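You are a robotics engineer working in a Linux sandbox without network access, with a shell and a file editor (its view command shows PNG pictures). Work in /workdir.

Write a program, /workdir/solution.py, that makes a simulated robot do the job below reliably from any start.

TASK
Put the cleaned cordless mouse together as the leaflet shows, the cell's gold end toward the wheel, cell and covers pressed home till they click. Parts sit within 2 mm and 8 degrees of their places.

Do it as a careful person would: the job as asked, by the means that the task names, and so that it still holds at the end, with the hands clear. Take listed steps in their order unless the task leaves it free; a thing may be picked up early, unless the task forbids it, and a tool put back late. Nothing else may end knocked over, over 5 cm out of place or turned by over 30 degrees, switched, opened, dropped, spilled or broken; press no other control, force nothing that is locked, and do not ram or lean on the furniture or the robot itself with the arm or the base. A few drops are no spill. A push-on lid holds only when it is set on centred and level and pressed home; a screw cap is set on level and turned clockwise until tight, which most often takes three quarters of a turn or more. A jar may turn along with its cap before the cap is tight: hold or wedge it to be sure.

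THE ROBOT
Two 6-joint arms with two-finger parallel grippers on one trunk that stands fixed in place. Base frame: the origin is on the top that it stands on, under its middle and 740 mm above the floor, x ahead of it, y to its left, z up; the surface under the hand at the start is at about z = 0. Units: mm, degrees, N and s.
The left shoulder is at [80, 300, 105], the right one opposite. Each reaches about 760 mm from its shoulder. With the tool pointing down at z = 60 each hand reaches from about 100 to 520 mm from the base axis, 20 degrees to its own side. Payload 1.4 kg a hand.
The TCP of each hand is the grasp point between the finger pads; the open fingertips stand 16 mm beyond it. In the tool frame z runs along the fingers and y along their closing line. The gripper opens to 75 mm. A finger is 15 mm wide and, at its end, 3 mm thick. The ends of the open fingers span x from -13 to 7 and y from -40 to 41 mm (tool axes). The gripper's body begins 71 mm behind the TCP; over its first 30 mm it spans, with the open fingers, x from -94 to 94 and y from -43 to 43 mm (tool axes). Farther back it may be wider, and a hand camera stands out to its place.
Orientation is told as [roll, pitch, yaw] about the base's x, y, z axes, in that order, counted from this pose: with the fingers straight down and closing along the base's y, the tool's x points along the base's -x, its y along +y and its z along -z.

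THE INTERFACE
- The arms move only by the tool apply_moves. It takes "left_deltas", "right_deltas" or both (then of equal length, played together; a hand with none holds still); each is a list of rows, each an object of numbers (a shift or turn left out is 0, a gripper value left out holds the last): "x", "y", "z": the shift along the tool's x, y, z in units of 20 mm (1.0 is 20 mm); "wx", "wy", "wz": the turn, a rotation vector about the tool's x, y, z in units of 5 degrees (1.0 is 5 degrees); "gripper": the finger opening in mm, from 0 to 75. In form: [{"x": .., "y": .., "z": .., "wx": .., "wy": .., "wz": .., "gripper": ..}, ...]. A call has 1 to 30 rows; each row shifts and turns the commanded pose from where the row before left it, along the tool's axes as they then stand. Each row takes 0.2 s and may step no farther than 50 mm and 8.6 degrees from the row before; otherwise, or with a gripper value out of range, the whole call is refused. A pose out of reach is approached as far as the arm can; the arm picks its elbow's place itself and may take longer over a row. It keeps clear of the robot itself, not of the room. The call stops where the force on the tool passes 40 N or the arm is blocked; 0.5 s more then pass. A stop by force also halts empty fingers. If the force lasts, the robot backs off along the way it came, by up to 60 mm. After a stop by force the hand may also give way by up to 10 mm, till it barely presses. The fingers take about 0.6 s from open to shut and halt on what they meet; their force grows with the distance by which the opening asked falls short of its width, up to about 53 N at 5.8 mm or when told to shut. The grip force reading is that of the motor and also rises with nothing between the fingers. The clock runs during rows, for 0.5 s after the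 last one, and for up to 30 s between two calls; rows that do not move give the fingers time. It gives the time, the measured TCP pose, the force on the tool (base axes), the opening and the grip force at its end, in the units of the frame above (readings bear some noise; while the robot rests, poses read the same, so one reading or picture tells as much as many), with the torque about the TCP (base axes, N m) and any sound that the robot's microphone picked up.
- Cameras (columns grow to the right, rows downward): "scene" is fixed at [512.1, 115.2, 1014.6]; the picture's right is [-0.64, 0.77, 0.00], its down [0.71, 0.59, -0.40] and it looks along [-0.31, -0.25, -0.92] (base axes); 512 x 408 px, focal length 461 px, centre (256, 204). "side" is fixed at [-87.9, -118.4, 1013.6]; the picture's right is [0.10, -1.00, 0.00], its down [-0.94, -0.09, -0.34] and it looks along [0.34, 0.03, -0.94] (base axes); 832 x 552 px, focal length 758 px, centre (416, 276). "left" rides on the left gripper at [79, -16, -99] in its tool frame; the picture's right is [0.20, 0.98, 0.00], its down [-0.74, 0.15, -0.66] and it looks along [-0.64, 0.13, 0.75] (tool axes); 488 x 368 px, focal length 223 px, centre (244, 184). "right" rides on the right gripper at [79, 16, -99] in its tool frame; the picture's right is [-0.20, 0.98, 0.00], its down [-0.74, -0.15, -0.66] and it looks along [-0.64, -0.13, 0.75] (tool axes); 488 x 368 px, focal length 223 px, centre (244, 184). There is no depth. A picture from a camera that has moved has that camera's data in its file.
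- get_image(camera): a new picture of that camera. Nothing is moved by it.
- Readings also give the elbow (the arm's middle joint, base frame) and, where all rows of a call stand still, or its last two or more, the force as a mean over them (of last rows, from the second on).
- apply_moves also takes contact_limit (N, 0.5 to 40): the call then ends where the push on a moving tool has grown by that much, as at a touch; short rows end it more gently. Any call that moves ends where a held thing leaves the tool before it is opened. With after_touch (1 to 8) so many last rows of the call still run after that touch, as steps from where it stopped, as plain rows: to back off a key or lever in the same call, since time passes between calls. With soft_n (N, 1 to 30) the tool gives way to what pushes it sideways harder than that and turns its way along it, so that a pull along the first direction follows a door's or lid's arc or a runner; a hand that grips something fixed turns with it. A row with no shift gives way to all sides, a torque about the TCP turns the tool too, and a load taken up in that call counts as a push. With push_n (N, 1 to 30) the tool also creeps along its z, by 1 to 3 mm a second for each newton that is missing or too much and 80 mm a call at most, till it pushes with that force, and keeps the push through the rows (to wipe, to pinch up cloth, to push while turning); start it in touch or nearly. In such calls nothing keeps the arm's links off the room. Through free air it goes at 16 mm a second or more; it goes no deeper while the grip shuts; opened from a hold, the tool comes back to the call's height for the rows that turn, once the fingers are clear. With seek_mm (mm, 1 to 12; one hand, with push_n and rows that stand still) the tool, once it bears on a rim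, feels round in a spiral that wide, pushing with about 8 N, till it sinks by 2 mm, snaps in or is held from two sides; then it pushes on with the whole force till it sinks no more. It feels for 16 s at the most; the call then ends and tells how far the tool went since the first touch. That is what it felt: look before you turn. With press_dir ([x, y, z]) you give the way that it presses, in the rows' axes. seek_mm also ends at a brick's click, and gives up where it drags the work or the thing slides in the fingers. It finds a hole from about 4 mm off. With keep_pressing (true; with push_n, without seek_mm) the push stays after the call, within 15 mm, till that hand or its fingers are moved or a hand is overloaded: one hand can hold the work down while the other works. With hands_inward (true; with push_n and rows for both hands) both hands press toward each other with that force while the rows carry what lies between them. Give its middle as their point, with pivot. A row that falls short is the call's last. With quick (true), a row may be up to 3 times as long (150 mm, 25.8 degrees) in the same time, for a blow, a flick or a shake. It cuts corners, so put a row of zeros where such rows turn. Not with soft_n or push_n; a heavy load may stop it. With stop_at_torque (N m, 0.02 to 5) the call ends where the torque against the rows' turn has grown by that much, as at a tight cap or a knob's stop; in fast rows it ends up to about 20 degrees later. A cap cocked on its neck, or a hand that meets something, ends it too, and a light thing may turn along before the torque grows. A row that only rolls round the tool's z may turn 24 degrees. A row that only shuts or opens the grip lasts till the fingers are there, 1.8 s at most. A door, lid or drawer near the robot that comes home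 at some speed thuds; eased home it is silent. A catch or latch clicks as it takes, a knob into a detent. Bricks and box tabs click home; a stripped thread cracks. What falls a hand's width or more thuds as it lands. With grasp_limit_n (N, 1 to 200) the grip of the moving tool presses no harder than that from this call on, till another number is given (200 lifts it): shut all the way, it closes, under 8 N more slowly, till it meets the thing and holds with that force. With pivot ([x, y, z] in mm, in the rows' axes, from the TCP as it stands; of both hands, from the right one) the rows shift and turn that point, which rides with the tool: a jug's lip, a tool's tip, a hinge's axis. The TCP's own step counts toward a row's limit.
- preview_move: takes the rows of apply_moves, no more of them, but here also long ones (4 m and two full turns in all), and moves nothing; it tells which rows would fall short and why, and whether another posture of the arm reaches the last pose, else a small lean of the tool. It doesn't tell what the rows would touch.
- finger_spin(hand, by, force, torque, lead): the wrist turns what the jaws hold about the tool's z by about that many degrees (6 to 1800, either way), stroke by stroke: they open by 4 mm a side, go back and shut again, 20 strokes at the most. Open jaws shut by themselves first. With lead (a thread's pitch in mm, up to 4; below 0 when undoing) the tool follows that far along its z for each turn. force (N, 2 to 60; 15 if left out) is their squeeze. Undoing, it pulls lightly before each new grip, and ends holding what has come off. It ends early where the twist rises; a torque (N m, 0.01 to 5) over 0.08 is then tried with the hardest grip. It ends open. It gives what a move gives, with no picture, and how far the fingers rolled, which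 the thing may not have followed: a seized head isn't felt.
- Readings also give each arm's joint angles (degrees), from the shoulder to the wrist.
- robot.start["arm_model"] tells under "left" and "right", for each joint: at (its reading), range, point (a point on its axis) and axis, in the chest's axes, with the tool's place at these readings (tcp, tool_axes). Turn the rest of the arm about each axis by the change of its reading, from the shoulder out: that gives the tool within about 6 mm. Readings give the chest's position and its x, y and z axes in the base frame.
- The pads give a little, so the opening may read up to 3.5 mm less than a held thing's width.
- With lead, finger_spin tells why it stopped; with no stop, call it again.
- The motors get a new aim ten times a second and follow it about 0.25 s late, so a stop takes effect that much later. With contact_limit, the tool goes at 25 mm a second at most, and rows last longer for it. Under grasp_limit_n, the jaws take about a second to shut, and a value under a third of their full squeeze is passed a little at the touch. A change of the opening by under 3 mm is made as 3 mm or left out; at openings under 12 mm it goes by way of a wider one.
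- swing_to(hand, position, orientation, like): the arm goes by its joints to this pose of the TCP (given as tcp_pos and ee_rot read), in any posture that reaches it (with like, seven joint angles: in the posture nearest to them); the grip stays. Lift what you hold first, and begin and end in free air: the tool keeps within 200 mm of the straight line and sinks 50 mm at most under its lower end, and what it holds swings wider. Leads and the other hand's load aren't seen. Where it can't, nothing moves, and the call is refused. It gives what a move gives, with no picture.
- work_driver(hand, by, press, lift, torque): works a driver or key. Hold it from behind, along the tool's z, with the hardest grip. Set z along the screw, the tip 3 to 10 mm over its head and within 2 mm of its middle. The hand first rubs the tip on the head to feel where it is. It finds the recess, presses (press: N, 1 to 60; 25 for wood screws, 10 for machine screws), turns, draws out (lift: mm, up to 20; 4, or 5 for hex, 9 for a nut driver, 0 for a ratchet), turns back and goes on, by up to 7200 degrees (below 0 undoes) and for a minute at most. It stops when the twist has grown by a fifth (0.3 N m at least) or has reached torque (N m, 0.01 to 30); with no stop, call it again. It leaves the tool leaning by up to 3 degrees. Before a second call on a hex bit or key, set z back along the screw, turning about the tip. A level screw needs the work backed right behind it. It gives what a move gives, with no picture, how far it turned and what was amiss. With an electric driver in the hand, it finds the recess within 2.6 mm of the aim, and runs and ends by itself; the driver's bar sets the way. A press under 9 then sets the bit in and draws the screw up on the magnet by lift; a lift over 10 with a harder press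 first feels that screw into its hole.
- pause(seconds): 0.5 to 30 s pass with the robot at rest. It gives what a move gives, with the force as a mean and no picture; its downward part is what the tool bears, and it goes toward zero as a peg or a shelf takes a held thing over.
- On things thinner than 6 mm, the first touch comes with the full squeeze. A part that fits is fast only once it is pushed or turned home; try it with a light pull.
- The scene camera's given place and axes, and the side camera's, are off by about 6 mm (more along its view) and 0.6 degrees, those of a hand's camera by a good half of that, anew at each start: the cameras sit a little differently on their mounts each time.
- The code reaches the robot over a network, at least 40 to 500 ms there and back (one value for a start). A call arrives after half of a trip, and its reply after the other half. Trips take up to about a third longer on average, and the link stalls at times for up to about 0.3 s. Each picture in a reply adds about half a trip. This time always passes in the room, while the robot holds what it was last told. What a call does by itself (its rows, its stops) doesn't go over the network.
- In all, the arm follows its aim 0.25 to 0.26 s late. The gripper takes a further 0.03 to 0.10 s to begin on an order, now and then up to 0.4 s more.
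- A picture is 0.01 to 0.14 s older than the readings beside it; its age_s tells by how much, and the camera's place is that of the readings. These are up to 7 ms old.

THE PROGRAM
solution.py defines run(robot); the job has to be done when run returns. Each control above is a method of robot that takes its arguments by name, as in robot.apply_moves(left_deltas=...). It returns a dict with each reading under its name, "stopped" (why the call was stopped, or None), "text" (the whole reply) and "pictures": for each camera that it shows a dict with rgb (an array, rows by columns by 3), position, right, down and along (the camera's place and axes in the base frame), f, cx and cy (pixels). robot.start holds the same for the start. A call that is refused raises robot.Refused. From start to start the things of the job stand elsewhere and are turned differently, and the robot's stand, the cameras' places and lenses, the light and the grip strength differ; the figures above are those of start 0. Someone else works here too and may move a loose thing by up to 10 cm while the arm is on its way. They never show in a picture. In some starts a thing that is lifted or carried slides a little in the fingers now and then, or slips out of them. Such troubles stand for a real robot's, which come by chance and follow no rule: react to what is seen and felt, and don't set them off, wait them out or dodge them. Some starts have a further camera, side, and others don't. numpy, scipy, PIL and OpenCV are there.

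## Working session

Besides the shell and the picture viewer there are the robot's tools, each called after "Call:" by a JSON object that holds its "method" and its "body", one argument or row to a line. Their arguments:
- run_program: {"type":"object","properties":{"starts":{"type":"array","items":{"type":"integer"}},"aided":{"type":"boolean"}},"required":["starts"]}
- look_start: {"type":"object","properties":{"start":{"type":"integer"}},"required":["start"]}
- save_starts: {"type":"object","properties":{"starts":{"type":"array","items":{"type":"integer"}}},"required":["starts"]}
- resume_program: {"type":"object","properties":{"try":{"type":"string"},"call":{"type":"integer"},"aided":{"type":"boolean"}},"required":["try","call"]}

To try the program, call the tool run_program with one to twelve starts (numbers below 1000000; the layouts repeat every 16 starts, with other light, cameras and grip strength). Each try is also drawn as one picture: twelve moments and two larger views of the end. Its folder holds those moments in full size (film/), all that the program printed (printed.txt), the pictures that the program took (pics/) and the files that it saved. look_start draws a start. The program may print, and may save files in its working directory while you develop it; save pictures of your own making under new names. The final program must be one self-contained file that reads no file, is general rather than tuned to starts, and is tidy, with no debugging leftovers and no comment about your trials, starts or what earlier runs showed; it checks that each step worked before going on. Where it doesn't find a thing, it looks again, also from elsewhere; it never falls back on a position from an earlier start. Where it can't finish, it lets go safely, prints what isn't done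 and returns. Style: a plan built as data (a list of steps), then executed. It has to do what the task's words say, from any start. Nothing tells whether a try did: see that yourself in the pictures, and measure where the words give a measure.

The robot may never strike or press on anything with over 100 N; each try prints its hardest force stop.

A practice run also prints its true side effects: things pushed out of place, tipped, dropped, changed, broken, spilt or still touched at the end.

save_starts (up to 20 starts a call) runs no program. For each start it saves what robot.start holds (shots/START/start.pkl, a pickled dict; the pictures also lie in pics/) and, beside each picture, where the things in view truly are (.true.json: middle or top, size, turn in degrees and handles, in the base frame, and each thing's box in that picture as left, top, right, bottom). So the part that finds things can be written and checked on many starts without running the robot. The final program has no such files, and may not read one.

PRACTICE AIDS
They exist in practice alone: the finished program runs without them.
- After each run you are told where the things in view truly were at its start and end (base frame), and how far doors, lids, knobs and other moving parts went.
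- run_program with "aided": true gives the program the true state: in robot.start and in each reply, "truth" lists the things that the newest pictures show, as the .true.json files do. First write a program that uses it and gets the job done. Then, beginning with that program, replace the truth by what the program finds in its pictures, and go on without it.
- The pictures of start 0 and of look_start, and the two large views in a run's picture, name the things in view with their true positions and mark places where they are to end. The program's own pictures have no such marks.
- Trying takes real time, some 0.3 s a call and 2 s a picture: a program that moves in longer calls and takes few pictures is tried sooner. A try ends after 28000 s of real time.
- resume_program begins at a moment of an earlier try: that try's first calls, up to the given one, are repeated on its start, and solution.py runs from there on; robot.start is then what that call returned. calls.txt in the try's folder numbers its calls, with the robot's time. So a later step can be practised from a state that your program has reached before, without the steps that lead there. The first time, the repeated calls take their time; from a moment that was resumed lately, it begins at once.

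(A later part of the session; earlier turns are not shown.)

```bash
        self.opening = reply[self.side + '_grip_width']
        self.bearing = reply[self.side + '_force'][2] > 5.5  # whether the tool presses down on something
        self.clicks += any(sound in str(reply.get('heard')) for sound in ('snap', 'click'))

    @staticmethod
    def row(start, end):
        step = untwist(inverse(start) @ end) / (20, 20, 20, 5, 5, 5)
        return dict(zip(('x', 'y', 'z', 'wx', 'wy', 'wz'), map(float, step)))

    def move(self, rows, **options):
        reply = self.robot.apply_moves(**{self.side + '_deltas': rows}, **options)
        self.read(reply)
        return reply

    def send(self, rows, **options):
        for first in range(0, len(rows), 30):
            reply = self.move(rows[first:first + 30], **options)
            if reply['stopped'] or 'out of reach' in reply['text']:
                self.regain()
                raise Trouble(f"the {self.side} arm was stopped ({reply['stopped'] or 'out of reach'})")
        if self.held and self.opening < self.held.width - 4.5:
            name, self.held = self.held.name, None
            raise Trouble(f'the {name} slipped out')

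    def regain(self):
        """After a stop the arm's aim is not known: lifts the hand and sets the aim anew. A part that
        was being pressed is left where it is."""
        if self.pressing and self.held:
            self.move([{'gripper': float(min(75, self.opening + self.held.slack))}, {}, {}, {}])
            self.held = None
        self.pressing = False
        self.move([self.row(self.reading, shift(z=12) @ self.reading)] * 4 + [{}])
        self.aim = self.reading
        angles = Rotation.from_matrix((self.aim @ DOWN)[:3, :3]).as_euler('xyz', degrees=True)
        try:
            self.robot.swing_to(hand=self.side, position=self.aim[:3, 3].tolist(), orientation=angles.tolist(),
                                like=np.insert(self.joints, 2, 0).tolist())
        except self.robot.Refused:
            pass
        self.read(self.robot.pause(seconds=1))
        if self.held and self.opening < self.held.width - 4.5:
            self.held = None

    def allows(self, path, play=4):
        """Whether the robot lets the arm take this path and move by some play about its end."""
        picks = np.unique(np.linspace(0, len(path) - 1, 22).round().astype(int))
        poses = [self.aim] + [self.chain(path[k])[0] for k in picks]
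        poses += [shift(play * x, play * y) @ poses[-1] for x, y in ((1, 0), (0, 1), (-1, 0), (0, -1))]
        rows = [self.row(start, end) for start, end in zip(poses, poses[1:])]
        return 'would meet' not in self.robot.preview_move(**{self.side + '_deltas': rows})['text']

    # ---- moves

    def play(self, aims):
        """Gives the motors these joint angles, one after the other."""
        rows = []
        for joints in aims:
            start, goal = self.aim, self.chain(np.clip(joints, *(self.limits + (0.3, -0.3)).T))[0]
            whole = untwist(inverse(start) @ goal)
            count = 1 + int(max(length(whole[:3]) / 48, length(whole[3:]) / 8.3))
            for k in range(1, count + 1):
                step = start @ twist(whole * k / count)
                rows.append(self.row(self.aim, step))
                self.aim = step
        self.send(rows + [{}])

    def follow(self, path, touching=False):
        """Takes the joints along a path, with their lag made up for."""
        start = before = self.joints
        lead, way, aims = self.lag.mean(0), np.zeros(6), []
        for joints in path:
            way = np.where(abs(joints - before) > 0.01, np.sign(joints - before), way)
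            lead = np.where(way > 0, self.lag[0], np.where(way < 0, self.lag[1], lead))
            if not aims:
                aims += [before + 0.8 * lead] * 2
            aims.append(joints + lead)
            before = joints
        self.parked = False
        self.play(aims)
        if not touching and not self.bearing:
            moving = np.flatnonzero((way != 0) & (way * (path[-1] - start) > 0))
            change = np.clip(path[-1] - self.joints, -0.8, 0.8)
            self.lag[(way[moving] < 0).astype(int), moving] += 0.45 * change[moving]
            self.lag = np.clip(self.lag, [[-0.3], [-3]], [[3], [0.3]])

    def line(self, goal, step=6):
        """The joints' path that takes the tool straight to a pose, or as far as their ranges allow."""
        whole, joints, path = untwist(inverse(self.tool) @ goal), self.joints, []
        count = 2 + int(max(length(whole[:3]) / step, length(whole[3:]) / 4))
        for k in range(1, count + 1):
            joints = self.solve(self.tool @ twist(whole * k / count), joints)
            if self.margin(joints) < min(0, self.margin(self.joints)):
                break
            path.append(joints)
        return path or [self.joints]

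    def reaches(self, goal):
        path = self.line(goal)
        return length(gap(self.tool_at(path[-1]), goal)) < 1 and self.allows(path, 2)

    def settle(self, goal, tolerance):
        """Brings the tool to a pose within a tolerance (shifts and turns along the base's axes).
        Every joint that moves slips by chance, so the last steps are made with as few as will do.
        If the tool comes to bear on something, it stays above that; gives by how much the pose was raised."""
        height = goal[2, 3]
        if length(gap(self.tool, goal)[:3]) > 6:
            self.follow(self.line(goal))
        for _ in range(7):
            if self.bearing:
                self.ease()
                goal = shift(z=max(0, self.tool[2, 3] + 1.5 - goal[2, 3])) @ goal
            if (abs(gap(self.tool, goal)) < tolerance).all():
                break
            effect = self.jacobian(self.joints)[1] / np.array(tolerance)[:, None]
            wanted = effect @ (self.line(goal)[-1] - self.joints)
            steps = [np.linalg.lstsq(effect * subset, wanted, rcond=None)[0] * subset for subset in SUBSETS]
            misses = [((effect @ step - wanted) ** 2).sum() + ((effect * JERK * subset) ** 2).sum()
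                      for step, subset in zip(steps, SUBSETS)]
            self.follow([self.joints + steps[np.argmin(misses)]])
        return goal[2, 3] - height

    def ease(self):
        """Stops pushing against whatever the tool touches."""
        self.play([self.joints])

    def lower(self, goal, step=2):
        """Goes slowly toward a pose that lies beyond a touch."""
        self.follow(self.line(goal, step), touching=True)
        self.ease()

    def lean(self, force):
        """Pushes straight down with a force on what the tool touches, if the robot allows, then eases off."""
        give = self.give(self.joints, force)
        start = self.joints + np.where(give > 0, self.lag[0], self.lag[1]) * np.minimum(abs(give), 1)
        aims = [start + give * share for share in (0.15, 0.3, 0.5, 0.7, 0.85, 1, 1, 1)]
        if self.allows(aims, 0):
            self.pressing = True
            self.play(aims)
            self.play([self.joints + give * share for share in (0.6, 0.3, 0.1, 0)])
            self.pressing = False

    def rise(self, height):
        self.follow(self.line(shift(z=height) @ self.tool))

    def fingers(self, opening, squeeze=200):
        self.send([{'gripper': float(opening)}] + [{}] * 3, grasp_limit_n=squeeze)

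    # ---- its camera

    def look(self, past_held=True):
        """A picture of the hand's camera, in which the fingers, and unless told otherwise the
        part that they hold, count as standing in the way."""
        picture = self.robot.get_image(camera=self.side)['pictures'][self.side]
        blockers = [Body(finger_model(self.opening), self.tool)]
        if self.held and past_held:
            blockers.append(Body(self.held.model, self.tool @ self.in_hand))
        return Shot(picture, self.tool @ self.mount, blockers)

    def find_mount(self, picture):
        """Where the camera sits on the hand, from how it sees the open fingers."""
        told = inverse(self.tool) @ Shot.told_camera(picture)
        shot, model = Shot(picture, told, background=BRIGHT), finger_model(self.opening, -40)
        trials = [Body(model, shift(z=z), np.array([4, 4, 4, 0.2, 0.2, 0.2])) for z in range(-12, 13, 4)]
        for fingers in trials:
            shot.slide(fingers, 14)
            shot.fit([fingers], (6, 5, 4, 3, 3, 3))
        fingers = max(trials, key=lambda trial: trial.fit)
        note('mount', self.side, fingers.fit, -fingers.pose[:3, 3])
        return inverse(fingers.pose) @ told if fingers.fit > 0.45 else told


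E
cat > p5_job.py <<'E'
# ---------------------------------------------------------------- the job

HOVER = 45          # height over a grip or a seat at which the hand arrives
CRUISE = 88         # height of the tool on its way across the table
REGRIP = 60         # the effort that it is worth to save setting a thing down and taking it anew
ATTEMPTS = 7        # at each step of the plan
PITCHES = (0, 10, -10, 19, -19, 27, -27, 34, -34, 39)
NUDGES = (0, 1.5, -1.5, 3, -3)      # offsets along the mouse with which a part is offered, one after the other
FORCES = (9, 17, 27)                # with which it is pressed, till it clicks
# Turns (about the closing line, about the fingers) by which a part may have slid in the grip.
SLIDES = [(sign * swing, sign * yaw) for swing, yaw in ((12, 0), (0, 12), (25, 0), (0, 24), (40, 0), (55, 0), (70, 0), (85, 0))
          for sign in (1, -1)]


def nearby(place, other):
    off = gap(levelled(place), levelled(other))
    return length(off[:2]) < 35 and abs(off[5]) < 18


def off_seat(place, seat):
    """Shift and turn of a pose in the shell from a seat."""
    return gap(seat, place)


def within(off, across, height, angle):
    return length(off[:2]) < across and abs(off[2]) < height and length(off[3:]) < angle


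class Bench:
    """The two arms, and what is known about the things on the table."""

    def __init__(self, robot):
        self.robot = robot
        self.arms = [Arm(robot, side) for side in ('left', 'right')]
        self.parts = {part.name: part for part in PARTS}    # each as it lies now
        self.places = {}                # where the mouse and the parts on the table were last seen
        self.inside = {}                # the parts that lie in the mouse, with their poses in the shell
        self.taken = np.zeros((0, 2))   # points of the table on which something lies
        self.leaflet = []               # its body, once it has been seen
        self.misses = Counter()         # how often a hand did not find a thing where it was thought to be
        self.blame = Counter()          # extra effort for ways to hold a part that have gone wrong
        self.lifts = Counter()          # corrections to the height of each hand's grip on each part
        self.trying = None              # the part and the way to hold it that were chosen last
        self.clicks_before = 0          # heard before the present step

    @property
    def mouse(self):
        return self.parts[MOUSE.name]

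    def clicked(self):
        return sum(arm.clicks for arm in self.arms) > self.clicks_before

    def begin_step(self):
        self.clicks_before = sum(arm.clicks for arm in self.arms)
        self.misses.clear()

    def shun(self):
        """Makes the way that was tried last, and less so those like it, dearer."""
        if self.trying:
            name, way = self.trying
            self.blame.update({(name, way): 18, (name, way.arm, way.side): 12})
            self.trying = None

    def lies_inside(self, name, place):
        """Notes a part's pose in the shell, or with None that it is no longer there."""
        self.places.pop(name, None)
        self.inside = {each: lie for each, lie in {**self.inside, name: place}.items() if lie is not None}
        pieces = sum((moved(self.parts[each].model.pieces, lie) for each, lie in self.inside.items()), MOUSE.model.pieces)
        self.parts[MOUSE.name] = replace(MOUSE, model=Model(pieces))

    def carrier(self, part):
        """The thing on the table by which a part is followed, and the part's pose in its frame."""
        if part.name not in self.inside:
            return self.parts[part.name], np.eye(4)
        return self.mouse, levelled(self.inside[part.name])

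    # ---- getting about

    def effort(self, arm, tool, opening, things=(), force=0):
        """How awkward it is for an arm to come down among some things to a pose of the tool, and to
        press there with a force; infinite if it cannot."""
        low = arm.solve(tool)
        high = arm.solve(shift(z=HOVER) @ tool, low) if arm.margin(low) > 3 else None
        margin = min(arm.margin(low), arm.margin(high))
        if margin < 3:
            return np.inf
        postures = [low, high] + ([low + arm.give(low, force)] if force else [])
        own = min(arm.own_room(joints, opening) for joints in postures)
        room = min(arm.room(joints, opening, self.leaflet, table=True) for joints in (low, high))
        if room < 8 or own < -7 or arm.margin(postures[-1]) < 0:
            return np.inf
        return (2 * max(0, 13 - margin) + max(0, 30 - room) / 2 + 1.2 * max(0, 30 - own)
                + 2.5 * max(0, 14 - arm.room(low, opening, things)) + max(0, low[1] - 30) / 5)

    def routes(self, arm, goal):
        """Joint paths to a pose that keep clear of the room and the robot, the directest first."""
        def raised(joints):
            tool = arm.tool_at(joints)
            for lift in np.arange(max(CRUISE - tool[2, 3], 0), 0, -10):
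                higher = arm.solve(shift(z=lift) @ tool, joints)
                if arm.margin(higher) > 1 and arm.own_room(higher, arm.opening) > min(5, arm.own_room(joints, arm.opening)):
                    return higher
            return joints

        def leg(start, end):
            tools = [arm.tool_at(start + (end - start) * share) for share in np.linspace(0, 1, 5)]
            steps = sum(max(length(gap(a, b)[:3]) / 28, length(gap(a, b)[3:]) / 5) for a, b in zip(tools, tools[1:]))
            shares = np.linspace(0, np.pi, int(steps) + 4)[1:]
            return [start + (end - start) * (1 - np.cos(share)) / 2 for share in shares] if steps > 0.05 else []

        def clearances(joints):
            return (arm.room(joints, arm.opening, self.leaflet, table=True), arm.own_room(joints, arm.opening),
                    arm.tool_at(joints)[2, 3])

        end = arm.solve(goal)
        if arm.margin(end) < 0:
            return
        first, last = raised(arm.joints), raised(end)
        folded = [arm.solve(arm.foot @ shift(radius, 0, 110) @ DOWN) for radius in (250, 330)]
        detours = [[]] + [[np.r_[heading, middle[1:5], roll] for heading, roll in stops] for middle in folded
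                          for stops in ([(last[0], last[5])], [(first[0], first[5])],
                                        [(first[0], first[5]), (last[0], last[5])],
                                        [(first[0], first[5]), (0, first[5]), (0, last[5]), (last[0], last[5])])]
        least = np.min([(13, 12, 78), *map(clearances, (arm.joints, first, last, end))], axis=0) - (1, 4, 3)
        least[2] = min(78, arm.tool_at(first)[2, 3], arm.tool_at(last)[2, 3]) - 6
        for detour in detours:
            stops = [first, *detour, last]
            across = sum((leg(a, b) for a, b in zip(stops, stops[1:])), [])
            if all((clearances(joints) > least).all() for joints in across):
                yield leg(arm.joints, first) + across + leg(last, end) + [end]

    def travel(self, arm, goal, height=HOVER):
        """Takes one hand to some height over a pose, with the other arm out of its way.
        Gives False if there is no way there, or none from there down to the pose."""
        for other in self.arms:
            if other is not arm:
                self.park(other)
        for path in itertools.islice(self.routes(arm, shift(z=height) @ goal), 3):
            low = arm.solve(goal, path[-1])
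            if arm.margin(low) > 0 and arm.allows(path + [low]):
                arm.follow(path)
                return True
        return False

    def park(self, arm):
        """Swings an arm aside; if it holds something, only as far as the table is watched."""
        if arm.parked:
            return
        for path in self.routes(arm, arm.foot @ turn(z=(15 if arm.held else 85) * arm.outward) @ shift(230, 0, 120) @ DOWN):
            if arm.allows(path):
                arm.follow(path)
                arm.parked = not arm.held
                return
        arm.regain()
        raise Trouble(f'the {arm.side} arm finds no way to its rest')

    # ---- finding things

    def lies(self, name):
        return [part for part in PARTS + OTHER_LIES if part.name == name and part is not MOUSE] or [self.mouse]

    def lost(self):
        """The names of the things whose whereabouts are not known."""
        held = [arm.held.name for arm in self.arms if arm.held]
        return [name for name in self.parts if name not in (*self.places, *self.inside, *held)]

    def pick_out(self, shot, name, count):
        """The best match for a thing, however it lies, anywhere in a picture but on another thing."""
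        def unclaimed(spot):
            return all(length(spot - place[:2, 3]) > 0.7 * self.parts[other].radius
                       for other, place in self.places.items() if other != name)

        matches = [shot.find(part, filter(unclaimed, shot.spots(part, count))) for part in self.lies(name)]
        return best_of(match._replace(score=match.score - 0.03 * (match.part in OTHER_LIES)) for match in matches)

    def found(self, match):
        self.parts[match.part.name] = match.part
        self.places[match.part.name] = match.part.on_table(match.body.pose)

    def survey(self, name=None):
        """Finds the free table and all lost things in a picture of the whole scene; the named
        thing, if need be, in one from the side."""
        for arm in self.arms:
            self.park(arm)
        for camera in ('scene', 'side'):
            if camera == 'side' and not (name in self.lost() and camera in self.robot.start['pictures']):
                break
            shot = Shot(self.robot.get_image(camera=camera)['pictures'][camera])
            if camera == 'scene':
                self.leaflet = find_leaflet(shot) or self.leaflet
                grid = lattice(WORK_X[::2], WORK_Y[::2], [6])[:, :, 0]
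                self.taken = grid[shot.read(1 - shot.occupied, grid) < 0.4][:, :2]
            for body in self.leaflet:
                shot.hide(body)
            for each in self.lost():
                match = self.pick_out(shot, each, 6)
                note('survey', camera, each, match.part in OTHER_LIES, match.score, match.body and match.body.pose, shot=shot, bodies=[match.body])
                if match.score > 0.6:
                    self.found(match)

    def rummage(self, name):
        """Looks with a hand's camera whether a part lies in the mouse or close by it."""
        if name == MOUSE.name:
            return
        arm = self.go_to(self.mouse, {way: effort + abs(way.pitch - 19) for way, effort in self.picking(self.mouse).items()}).arm
        shot = arm.look()
        mouse = shot.find_near(self.mouse, self.places[MOUSE.name])
        note('rummage', mouse.score, mouse.body.fit, mouse.body.pose, shot=shot, bodies=[mouse.body])
        if mouse.score < 0.4:
            self.places.pop(MOUSE.name)
            return
        shot.absorb(mouse.body)
        matches = []
        for part, height in itertools.product(self.lies(name), (2, 14)):
            raised = replace(part, rest=part.rest + mouse.body.pose[2, 3] + height)
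            spots = [spot for spot in shot.spots(raised, 5) if length(spot - mouse.body.pose[:2, 3]) < 110]
            matches.append(shot.find(raised, spots, tilt=12)._replace(part=part))
        score, body, part = best_of(matches)
        note('rummaged', name, part in OTHER_LIES, score, body and body.fit, body and inverse(mouse.body.pose) @ body.pose, shot=shot, bodies=[mouse.body, body])
        if score > 0.5 and body.fit > 0.3:
            self.parts[name] = part
            self.examine(arm, part, mouse.body, [inverse(mouse.body.pose) @ body.pose] + part.seats)

    def search(self, name):
        """Looks over the table with the hands' cameras, from place to place."""
        for arm in self.arms:
            for heading, radius in ((-45, 200), (-45, 330), (0, 260), (0, 170), (-75, 270), (40, 190)):
                view = arm.foot @ turn(z=heading * arm.outward) @ shift(radius, 0, 140) @ DOWN @ turn(y=25)
                if name in self.lost() and self.effort(arm, view, arm.opening) < np.inf and self.travel(arm, view, 0):
                    match = self.pick_out(arm.look(), name, 4)
                    note('search', name, match.score, match.body and match.body.pose)
                    if match.score > 0.62 and match.body.fit > 0.4:
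                        self.found(match)

    def locate(self, name):
        """A thing's pose; it is looked for if that is not known."""
        looks = [self.survey] + ([] if any(arm.held for arm in self.arms) else [self.rummage]) + [self.search]
        first = self.misses[name] // 2 % len(looks)
        for look in looks[first:] + looks[:first]:
            if name in self.lost():
                look(name)
        if name in self.lost():
            raise Trouble(f'the {name} was not found')
        if name in self.inside:
            return self.locate(MOUSE.name) @ levelled(self.inside[name])
        return self.places[name]

    # ---- measuring with a hand's camera

    @staticmethod
    def level(arm, part, *bodies):
        """The first body lies flat on the table, so any tilt that it shows is the hand's own."""
        if bodies[0].fit > 0.5:
            axis = bodies[0].pose[:3, 2 if part.spin is None else part.spin]
            share = 1 if part.spin is None else -0.6 * axis[2]
            arm.learn(share * np.degrees(np.cross(axis, (0, 0, 1))), bodies)

    def spot(self, arm, thing):
        """Looks for a thing from over its place. Gives its body, or None if it lies elsewhere or otherwise."""
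        expected = self.places.pop(thing.name)
        for lift in (0, 60):
            if lift:
                arm.rise(lift)
            shot = arm.look()
            match = shot.find_near(thing, expected)
            if match.score < 0.7:
                match = best_of([match, self.pick_out(shot, thing.name, 4)])
            score, body, part = match
            note('spot', thing.name, part in OTHER_LIES, score, body and body.fit, body and body.pose, shot=shot, bodies=[body])
            if score > 0.58 and body.fit > 0.4:
                self.level(arm, part, body)
                there = part is thing and nearby(expected, body.pose)
                if there and part.spin is None and part.radius > 15:
                    arm.learn((0, 0, 0.6 * wrap(yaw_of(expected) - yaw_of(body.pose))), [body])
                self.found(match)
                return body if there else None
        self.misses[thing.name] += 1
        return None

    def track(self, arm, thing, body):
        """The body of a thing on the table once more, after a short move of the hand."""
        shot = arm.look()
        body = Body(thing.model, levelled(body.pose), thing.spread(3, 3, 4, 1.5, 1.5, 3), levelled(body.pose))
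        score = shot.slide(body, 8)
        shot.fit([body])
        note('track', thing.name, score, body.fit, untwist(inverse(body.expected) @ body.pose), shot=shot, bodies=[body])
        if body.fit < 0.25 or score < 0.45:
            self.places.pop(thing.name)
            raise Trouble(f'the {thing.name} was lost from view')
        self.level(arm, thing, body)
        return body

    def feel(self, arm, *behind):
        """Measures how the part lies in the fingers; it may have slid or swung."""
        part, shot = arm.held, arm.look(False)
        shot.blockers += behind

        def trial(swing, yaw):
            place = arm.tool @ shift(z=12) @ turn(y=swing, z=yaw) @ shift(z=-12) @ arm.in_hand
            body = Body(part.model, place, part.spread(1, 3, 3, 6, 2, 3), place)
            shot.slide(body, 8, behind)
            shot.fit([body])
            return Match(shot.rate(body, behind) - abs(swing + yaw) / 1000, body, part)

        best = trial(0, 0)
        if best.score < 0.68 and part is not WHEEL:
            best = best_of([best] + [trial(*slide) for slide in SLIDES])
        note('feel', best.score, best.body.fit, untwist(inverse(arm.tool @ arm.in_hand) @ best.body.pose), shot=shot, bodies=[best.body])
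        if best.score < 0.45:
            if part is WHEEL:  # it may be all but hidden
                return
            raise Trouble(f'the {part.name} lies badly in the fingers')
        arm.in_hand = inverse(arm.tool) @ best.body.pose
        off = untwist(inverse(arm.in_hand) @ inverse(arm.grip))
        if length(off[:3]) > 7 or abs(off[3]) > 14:
            raise Trouble(f'the {part.name} has slid in the fingers')

    def watch(self, arm, mouse, touching=False):
        """Measures the mouse and the part in the fingers in one picture. Gives the mouse's body."""
        part, shot = arm.held, arm.look(False)
        held = Body(part.model, arm.tool @ arm.in_hand, part.spread(0.5, 1, 1, 2 + 3 * touching, 1, 1.5))
        mouse = Body(mouse.model, levelled(mouse.pose), np.array([2, 2, 2, 1, 1, 1.5]))
        held.expected, mouse.expected = held.pose, mouse.pose
        shot.slide(held, 3, [mouse])
        shot.slide(mouse, 8, [held])
        shot.fit([mouse, held])
        note('watch', (mouse.fit, held.fit), untwist(inverse(mouse.expected) @ mouse.pose), untwist(inverse(held.expected) @ held.pose), shot=shot, bodies=[mouse, held])
        if mouse.fit < 0.3:
            self.places.pop(MOUSE.name)
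            raise Trouble('the mouse was lost from view')
        if not touching:
            self.level(arm, self.mouse, mouse, held)
        arm.in_hand = inverse(arm.tool) @ held.pose
        self.places[MOUSE.name] = MOUSE.on_table(mouse.pose)
        if held.fit < 0.45 and part is not WHEEL:
            self.feel(arm, mouse)
        return mouse

    def examine(self, arm, part, mouse, guesses):
        """Measures and notes how a part lies in or by the mouse, given guesses at its pose in the shell."""
        shot, matches = arm.look(), []
        for guess in guesses:
            shell = Body(mouse.model, levelled(mouse.pose), np.array([3, 3, 3, 1.5, 1.5, 2]))
            shot.slide(shell, 8, [Body(part.model, shell.pose @ guess)])
            body = Body(part.model, shell.pose @ guess, part.spread(1.5, 1.5, 1.5, 4, 4, 4))
            shot.fit([shell, body])
            matches.append((shot.rate(body, [shell]), shell, body))
        score, shell, body = max(matches, key=lambda match: match[0])
        lie = inverse(shell.pose) @ body.pose
        note('examine', part.name, [m[0] for m in matches], off_seat(lie, self.nearest_seat(part, lie)), shell.fit, body.fit, shot=shot, bodies=[shell, body])
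        self.lies_inside(part.name, None)
        self.places[MOUSE.name] = MOUSE.on_table(shell.pose)
        if score > 0.5 and lie[2, 3] > part.rest + 2.5:
            self.lies_inside(part.name, lie)
        elif score > 0.5:
            self.places[part.name] = part.on_table(body.pose)

    @staticmethod
    def nearest_seat(part, lie):
        return min(part.seats, key=lambda seat: length(off_seat(lie, seat)))

    def seated(self, name):
        """Whether a part lies in its seat or, if it has to be pressed, squarely over it."""
        part, lie = self.parts[name], self.inside.get(name)
        limits = (2.8, 4.5, 7) if part.clicks else (2, 2.3, 5)
        return lie is not None and within(off_seat(lie, self.nearest_seat(part, lie)), *limits)

    # ---- choosing grips

    def ways(self, part):
        return [Way(*way) for way in itertools.product(self.arms, (1, -1), PITCHES, part.slants)]

    def efforts(self, part, places, ways, force=0):
        """For each way to hold a part, the effort of holding it at the easiest of these places."""
        things = [Body(self.parts[name].bounds, place) for name, place in self.places.items()
                  if name != part.name and length(place[:2, 3] - places[0][:2, 3]) > 30]
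        return {way: self.blame[part.name, way] + self.blame[part.name, way.arm, way.side]
                + min(self.effort(way.arm, place @ part.hold(way), part.opening(way), things, force) for place in places)
                for way in ways}

    def picking(self, part, force=0):
        """For each way to hold a part, the effort of taking it so."""
        return {way: effort + max(way.pitch / 3, -way.pitch / 2) + abs(way.slant) * 0.8
                for way, effort in self.efforts(part, [self.locate(part.name)], self.ways(part), force).items()}

    def placing(self, part, mouse):
        """For each way to hold a part, the effort of fitting it so into a mouse that lies there."""
        least, best, most = part.pitches
        pitches = {way: pitch_of(part.seats[0] @ part.hold(way)) for way in self.ways(part) if not way.slant}
        ways = [way for way in pitches if least < pitches[way] < most]
        efforts = self.efforts(part, [mouse @ seat for seat in part.seats], ways, FORCES[-1] * part.clicks)
        return {way: efforts[way] + min(abs(pitches[way] - best) * 1.3, 30) + max(0, -part.view * way.side) for way in ways}

    def free_places(self, part, yaws):
        """Poses on the free table between the arms, the roomiest first, with a cost for each."""
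        rim = part.model.points[ConvexHull(part.model.points[:, :2]).vertices]
        rim = np.vstack([rim, rim / 2, (0, 0, 0)])
        tree, spots = cKDTree(np.vstack([self.taken_but_for(part), (0, 0)])), []
        for x, y, yaw in itertools.product(range(170, 360, 20), range(-200, 201, 20), yaws):
            place = flat(x, y, part.rest, yaw)
            room = tree.query(apply(place, rim)[:, :2])[0].min()
            if room > 18:
                spots.append((2 * max(0, 42 - room) + length(place[:2, 3] - (230, 0)) / 10, place))
        return sorted(spots, key=lambda spot: spot[0])

    def taken_but_for(self, part):
        """The points of the table that are taken by other things than this part."""
        if part.name not in self.places:
            return self.taken
        return self.taken[length(self.taken - self.places[part.name][:2, 3]) > 1.4 * part.radius + 18]

    # ---- taking up and setting down

    def go_to(self, part, costs):
        """Takes a hand over a part, for the cheapest way to hold it that the robot allows. Gives that way."""
        place = self.locate(part.name)
        for way in sorted((way for way in costs if costs[way] < np.inf), key=costs.get)[:20]:
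            if abs(way.arm.opening - part.opening(way)) > 3:
                way.arm.fingers(part.opening(way))
            if self.travel(way.arm, place @ part.hold(way), HOVER + 10):
                note('go to', part.name, way.arm.side, *way[1:], costs[way])
                self.trying = (part.name, way)
                return way
        raise Trouble(f'no hand reaches the {part.name}')

    def home_in(self, part, way, stages):
        """Steers the hand by its camera to heights over its hold on a part, each within a tolerance.
        Gives the part's pose, or None if it turns out that the hold has to be chosen anew."""
        arm, (thing, lie) = way.arm, self.carrier(part)
        body = self.spot(arm, thing)
        if body is None:
            self.taken = np.zeros((0, 2))
            return None
        if not arm.reaches(levelled(body.pose) @ lie @ part.hold(way)):
            self.shun()
            return None
        for height, tolerance in stages:
            raised = 0
            for attempt in range(5):
                goal = shift(z=height + raised) @ levelled(body.pose) @ lie @ part.hold(way)
                misses = abs(gap(arm.tool, goal)) / tolerance
                note('near', gap(arm.tool, goal))
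                if attempt and misses.max() < 1.2 + 0.25 * attempt:
                    break
                raised += arm.settle(goal, tolerance)
                body = self.track(arm, thing, body)
            if raised > 4 or misses.max() > 3:
                arm.rise(HOVER)
                raise Trouble(f'the fingers do not get to the {part.name}')
        return levelled(body.pose) @ lie

    def take(self, part, costs):
        """Takes a part up in the cheapest way that the robot allows. Gives that way, or None if it has to
        be chosen anew."""
        way = self.go_to(part, costs)
        arm, grip, lift = way.arm, part.hold(way), self.lifts[way.arm, part.name]
        place = self.home_in(part, way, [(part.top - part.grip[2] + 8, (2.5, 2.5, 4, 3, 3, 3)),
                                         (lift, (1.3, 1.3, 1.1, 2.5, 2.5, 2.5))])
        if place is None:
            return None
        offset = (inverse(place) @ arm.tool @ inverse(grip))[:3, 3]
        arm.fingers(0, part.squeeze)
        note('gripped', arm.opening, arm.skew)
        if not part.width - 4.5 < arm.opening < part.width + 2.5 + abs(way.slant) / 6:
            self.lifts[arm, part.name] += 2.5 if arm.opening > part.width else -2.5
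            arm.fingers(max(arm.opening + 4, part.opening(way)))
            arm.rise(HOVER)
            raise Trouble(f'the grip on the {part.name} failed')
        self.taken = self.taken_but_for(part)
        if part.name in self.inside:
            self.lies_inside(part.name, None)
        self.places.pop(part.name, None)
        arm.held, arm.grip = part, part.hold(way._replace(slant=0))
        arm.in_hand = inverse(arm.grip) @ shift(0, -offset[1], -offset[2])
        arm.rise(HOVER - 15)
        self.feel(arm)
        return way

    @staticmethod
    def let_go(arm):
        part, arm.held = arm.held, None
        arm.fingers(min(75, max(arm.opening, part.width) + part.slack))
        arm.rise(HOVER - 5)

    def set_down(self, arm, places):
        """Puts what the hand holds on the table, at the first of these poses that it can well reach."""
        part = arm.held
        swing = untwist(arm.grip @ arm.in_hand)[3]
        lie = turn(x=swing - np.clip(swing, -20, 20))
        lie = shift(z=-apply(lie, part.model.points)[:, 2].min() - part.rest) @ lie
        things = [Body(self.parts[name].bounds, place) for name, place in self.places.items()]
        for limit in (25, 70):
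            goals = ((place, place @ lie @ inverse(arm.in_hand)) for place in places)
            easy = (pair for pair in goals if self.effort(arm, pair[1], arm.opening + part.slack, things) < limit)
            for place, goal in itertools.islice(easy, 6):
                if self.travel(arm, goal, 25):
                    note('set down', part.name, place)
                    arm.lower(shift(z=-6) @ goal, 3)
                    self.places[part.name] = place
                    self.taken = np.vstack([self.taken, apply(place, part.model.points)[:, :2]])
                    return self.let_go(arm)
        raise Trouble(f'there is no place for the {part.name}')

    def move(self, part, places):
        """Lays a part at one of these poses, the first that some grip allows; unless it turns out to
        lie elsewhere. Gives whether it did."""
        picking = {way: effort for way, effort in self.picking(part).items() if effort < np.inf}
        ways, costs = sorted(picking, key=picking.get)[:20], {}
        for rank, place in enumerate(places):
            for way, effort in self.efforts(part, [place], ways).items():
                costs[way] = min(costs.get(way, np.inf), picking[way] + effort + rank / 2)
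            if not ways or min(costs.values()) < picking[ways[0]] + rank / 2 + 5:
                break
        way = self.take(part, costs)
        if way:
            self.set_down(way.arm, places)
        return way is not None

    def bring(self, name):
        """Takes a part with a grip in which it can be fitted, laying it otherwise first if need be."""
        for _ in range(6):
            self.locate(name)
            part = self.parts[name]
            placing, picking = self.placing(part, self.locate(MOUSE.name)), self.picking(part)
            costs = {way: picking[way] + placing[way] + 2 * way.arm.parked for way in placing}
            best = min(placing, key=placing.get)
            note('bring', name, min(costs.values()), placing[best])
            if placing[best] > 1.5 * REGRIP and name not in self.inside and self.set_out(MOUSE.name):
                continue
            if min(costs.values()) > placing[best] + REGRIP + self.blame[name, best.arm, best.side]:
                places = [place for _, place in self.room_for(part, range(0, 360, 30))[:240]]
                efforts = [self.efforts(part, [place], [best])[best] for place in places]
                self.move(part, [place for place, effort in zip(places, efforts) if effort < min(efforts) + 8])
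            else:
                way = self.take(part, costs)
                if way:
                    return way
        raise Trouble(f'there is no grip in which the {name} can be fitted')

    def room_for(self, part, yaws):
        """The free places for a part; the scene is looked at first if something has been moved."""
        if not len(self.taken):
            self.survey()
        return self.free_places(part, yaws)

    # ---- putting a part in

    def carry(self, way):
        """Takes the held part over its seat. Gives the mouse's body and the seat."""
        arm, part = way.arm, way.arm.held
        for _ in range(4):
            place, force = self.locate(MOUSE.name), FORCES[-1] * part.clicks
            goals = [place @ seat @ inverse(arm.in_hand) for seat in part.seats]
            efforts = [self.effort(arm, goal, arm.opening, force=force) for goal in goals]
            best = np.argmin(efforts)
            if efforts[best] > 1.5 * REGRIP or not self.travel(arm, goals[best]):
                raise Trouble(f'the {part.name} needs another grip')
            mouse = self.spot(arm, self.mouse)
            if mouse:
                self.feel(arm, mouse)
                return mouse, part.seats[best]
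            self.taken = np.zeros((0, 2))
        raise Trouble('the mouse does not lie still')

    @staticmethod
    def held_in(arm, mouse):
        """The held part's pose in the shell."""
        return inverse(mouse.pose) @ arm.tool @ arm.in_hand

    def insert(self, arm, mouse, seat, nudge):
        """Lowers the held part into its seat, station by station, and presses it if it is one that
        clicks. Gives the mouse's body and whether the part may be let go."""
        part = arm.held
        for number, (offset, height, tolerance) in enumerate(part.way_in):
            if number:
                arm.rise(height - off_seat(self.held_in(arm, mouse), seat)[2])
                mouse = self.watch(arm, mouse)
            for attempt in range(7):
                goal = levelled(mouse.pose) @ shift(0, offset + nudge, height) @ seat
                off = gap(arm.tool @ arm.in_hand, goal)
                note('station', height, off)
                if (attempt or number) and within(off, tolerance * (1 + attempt / 8), 2.5, 2.5):
                    break
                arm.settle(goal @ inverse(arm.in_hand), (0.55 * tolerance, 0.55 * tolerance, 1.5, 1.2, 1.2, 0.9))
                mouse = self.watch(arm, mouse)
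            if not within(off, tolerance + 2, 6, 6):
                return mouse, False
        arm.lower(shift(*off[:2], off[2] - height - 4) @ arm.tool)
        for force in (0, *FORCES) if part.clicks else (0,):
            if force:
                arm.lean(force)
            if self.clicked():
                note('clicked', force)
                return mouse, True
            mouse = self.watch(arm, mouse, touching=True)
            off = off_seat(self.held_in(arm, mouse), seat)
            note('down', force, off)
            if not within(off, 3.5, 7 if part.clicks else 3.5, 8):
                return mouse, False
        return mouse, within(off, 2.5, 4, 6)

    def put_in(self, name):
        """Fetches a part, lets it go in its seat and looks how it lies there."""
        way = self.bring(name)
        arm, part = way.arm, way.arm.held
        mouse, seat = self.carry(way)
        for nudge in NUDGES:
            mouse, home = self.insert(arm, mouse, seat, nudge)
            lie = self.held_in(arm, mouse)
            if home:
                self.let_go(arm)
                return self.examine(arm, part, mouse, [seat, lie])
            arm.rise(max(8, part.way_in[0][1] + 4 - off_seat(lie, seat)[2]))
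            mouse = self.watch(arm, mouse)
            self.feel(arm, mouse)
        raise Trouble(f'the {name} does not go home')

    def press(self, name):
        """Presses on top of a part that lies in its seat, with the fingertips."""
        part = self.parts[name]
        top = replace(part, grip=(0, part.grip[1] / 3, part.top), slants=(0,))
        way = self.go_to(top, {way: effort + abs(way.pitch) for way, effort in self.picking(top, FORCES[-1]).items()})
        arm = way.arm
        arm.fingers(part.thumb, 15)
        if self.home_in(top, way, [(9, (0.9, 0.9, 2, 2, 2, 4))]) is None:
            return
        arm.lower(shift(z=-16) @ arm.tool)
        for force in (*FORCES, FORCES[-1] + 5):
            if not self.clicked():
                arm.lean(force)
        note('pressed', self.clicked())
        arm.rise(HOVER - 15)

    # ---- the steps

    def set_out(self, name):
        """Lays the mouse where the hands can work on it, unless it lies well enough. Gives whether it did."""
        def awkwardness(place):
            return sum(min(40, max(self.effort(arm, place @ shift(0, y, 14) @ MOUSE.hold(Way(arm, side, 0, 0)), 60, force=20)
                                   for y in (-18, 34))) for arm in self.arms for side in (1, -1))

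        def toil(place):
            return sum(min(effort + min(picking[way], REGRIP) for way, effort in self.placing(part, place).items())
                       for part, picking in pickings.items())

        for _ in range(4):
            present = self.locate(name)
            pickings = {part: self.picking(part) for part in self.parts.values()
                        if part.name in self.places and part is not self.mouse}
            spots = self.room_for(self.mouse, range(45, 136, 15))[:70]
            spots = sorted(((cost + awkwardness(place), place) for cost, place in spots), key=lambda spot: spot[0])
            spots = [(cost, place @ turn(z=yaw)) for cost, place in spots for yaw in (0, 180)]
            best = sorted(((cost / 2 + toil(place), place) for cost, place in spots[:6]), key=lambda spot: spot[0])
            note('set out', toil(present), best[:2])
            if not best or toil(present) < best[0][0] + REGRIP / 2:
                return False
            if self.move(self.mouse, [place for _, place in best + spots[6:]]):
                return True
        raise Trouble('the mouse does not lie still')

    def fit(self, name):
        """Puts a part into its seat in the mouse, and presses it home if it is one that clicks."""
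        if not self.clicked():
            self.locate(name)
            if not self.seated(name):
                self.put_in(name)
        if self.parts[name].clicks and self.seated(name) and not self.clicked():
            self.press(name)
        part = self.parts[name]
        if not (self.clicked() if part.clicks else self.seated(name)):
            raise Trouble(f'the {name} is not home')
        self.lies_inside(name, self.nearest_seat(part, self.inside.get(name, np.eye(4))))

    def free_hands(self):
        """Puts down whatever a hand holds, on the free table near it."""
        for arm in self.arms:
            if arm.held:
                part, here = arm.held, levelled(arm.tool @ arm.in_hand)
                self.survey()
                spots = self.free_places(part, yaw_of(here) + np.array([0, 40, -40, 80, -80]))
                spots.sort(key=lambda spot: spot[0] + length(gap(here, spot[1])) / 10)
                self.set_down(arm, [place for _, place in spots])

    def withdraw(self, _):
        """Takes both arms well clear of the mouse."""
        for arm in self.arms:
            self.park(arm)

    def carry_out(self, step, name):
        """Tries a step of the plan until it has worked. Gives None, or what went wrong last."""
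        self.begin_step()
        for _ in range(ATTEMPTS):
            try:
                self.free_hands()
                step(self, name)
                return None
            except (Trouble, self.robot.Refused) as trouble:
                note('TROUBLE', trouble)
                self.shun()
                reason = str(trouble)
        return reason


PLAN = [('lay the shell within easy reach', Bench.set_out, 'mouse'),
        ('seat the board on its pins', Bench.fit, 'board'),
        ('drop the wheel into its forks', Bench.fit, 'wheel'),
        ('press the cell in, gold end toward the wheel', Bench.fit, 'cell'),
        ('press the button cover on', Bench.fit, 'button cover'),
        ('press the palm cover on', Bench.fit, 'palm cover')]


def run(robot):
    bench = Bench(robot)
    for number, (_, step, name) in enumerate(PLAN):
        reason = bench.carry_out(step, name)
        if reason and step is not Bench.set_out:
            print(f'Gave up: {reason}. Not done:', '; '.join(words for words, _, _ in PLAN[number:]))
            break
    reason = bench.carry_out(Bench.withdraw, None)
    if reason:
        print(f'The hands are not clear: {reason}.')


E
python3 - <<'E'
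p='/workdir/dev/p3_vision.py'; s=open(p).read()
s=s.replace('''"""The leaflet's stand as a body, found by its foot and its lower sides; None if it is not in view."""''','''"""The leaflet's stand, found by its foot and its lower sides: a list of that body, or an empty one."""''')
s=s.replace("return Body(LEAFLET, flat(x, y, 0, yaw), fit=score) if score > 0.7 else None","return [Body(LEAFLET, flat(x, y, 0, yaw))] if score > 0.7 else []")
open(p,'w').write(s)
p='/workdir/dev/p9_dev.py'; s=open(p).read()
s=s.replace("tilt {tilt_of(a):.1f}","tilt {np.degrees(np.arccos(np.clip(a[2,2],-1,1))):.1f}")
s=s.replace("class Fatal(Exception): pass\n","").replace("    except Fatal as e: note('FATAL', e); print('FATAL', e)\n","")
open(p,'w').write(s)
E
./build.sh
```

```text
1695 ../solution.py
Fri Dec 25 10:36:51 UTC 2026
```

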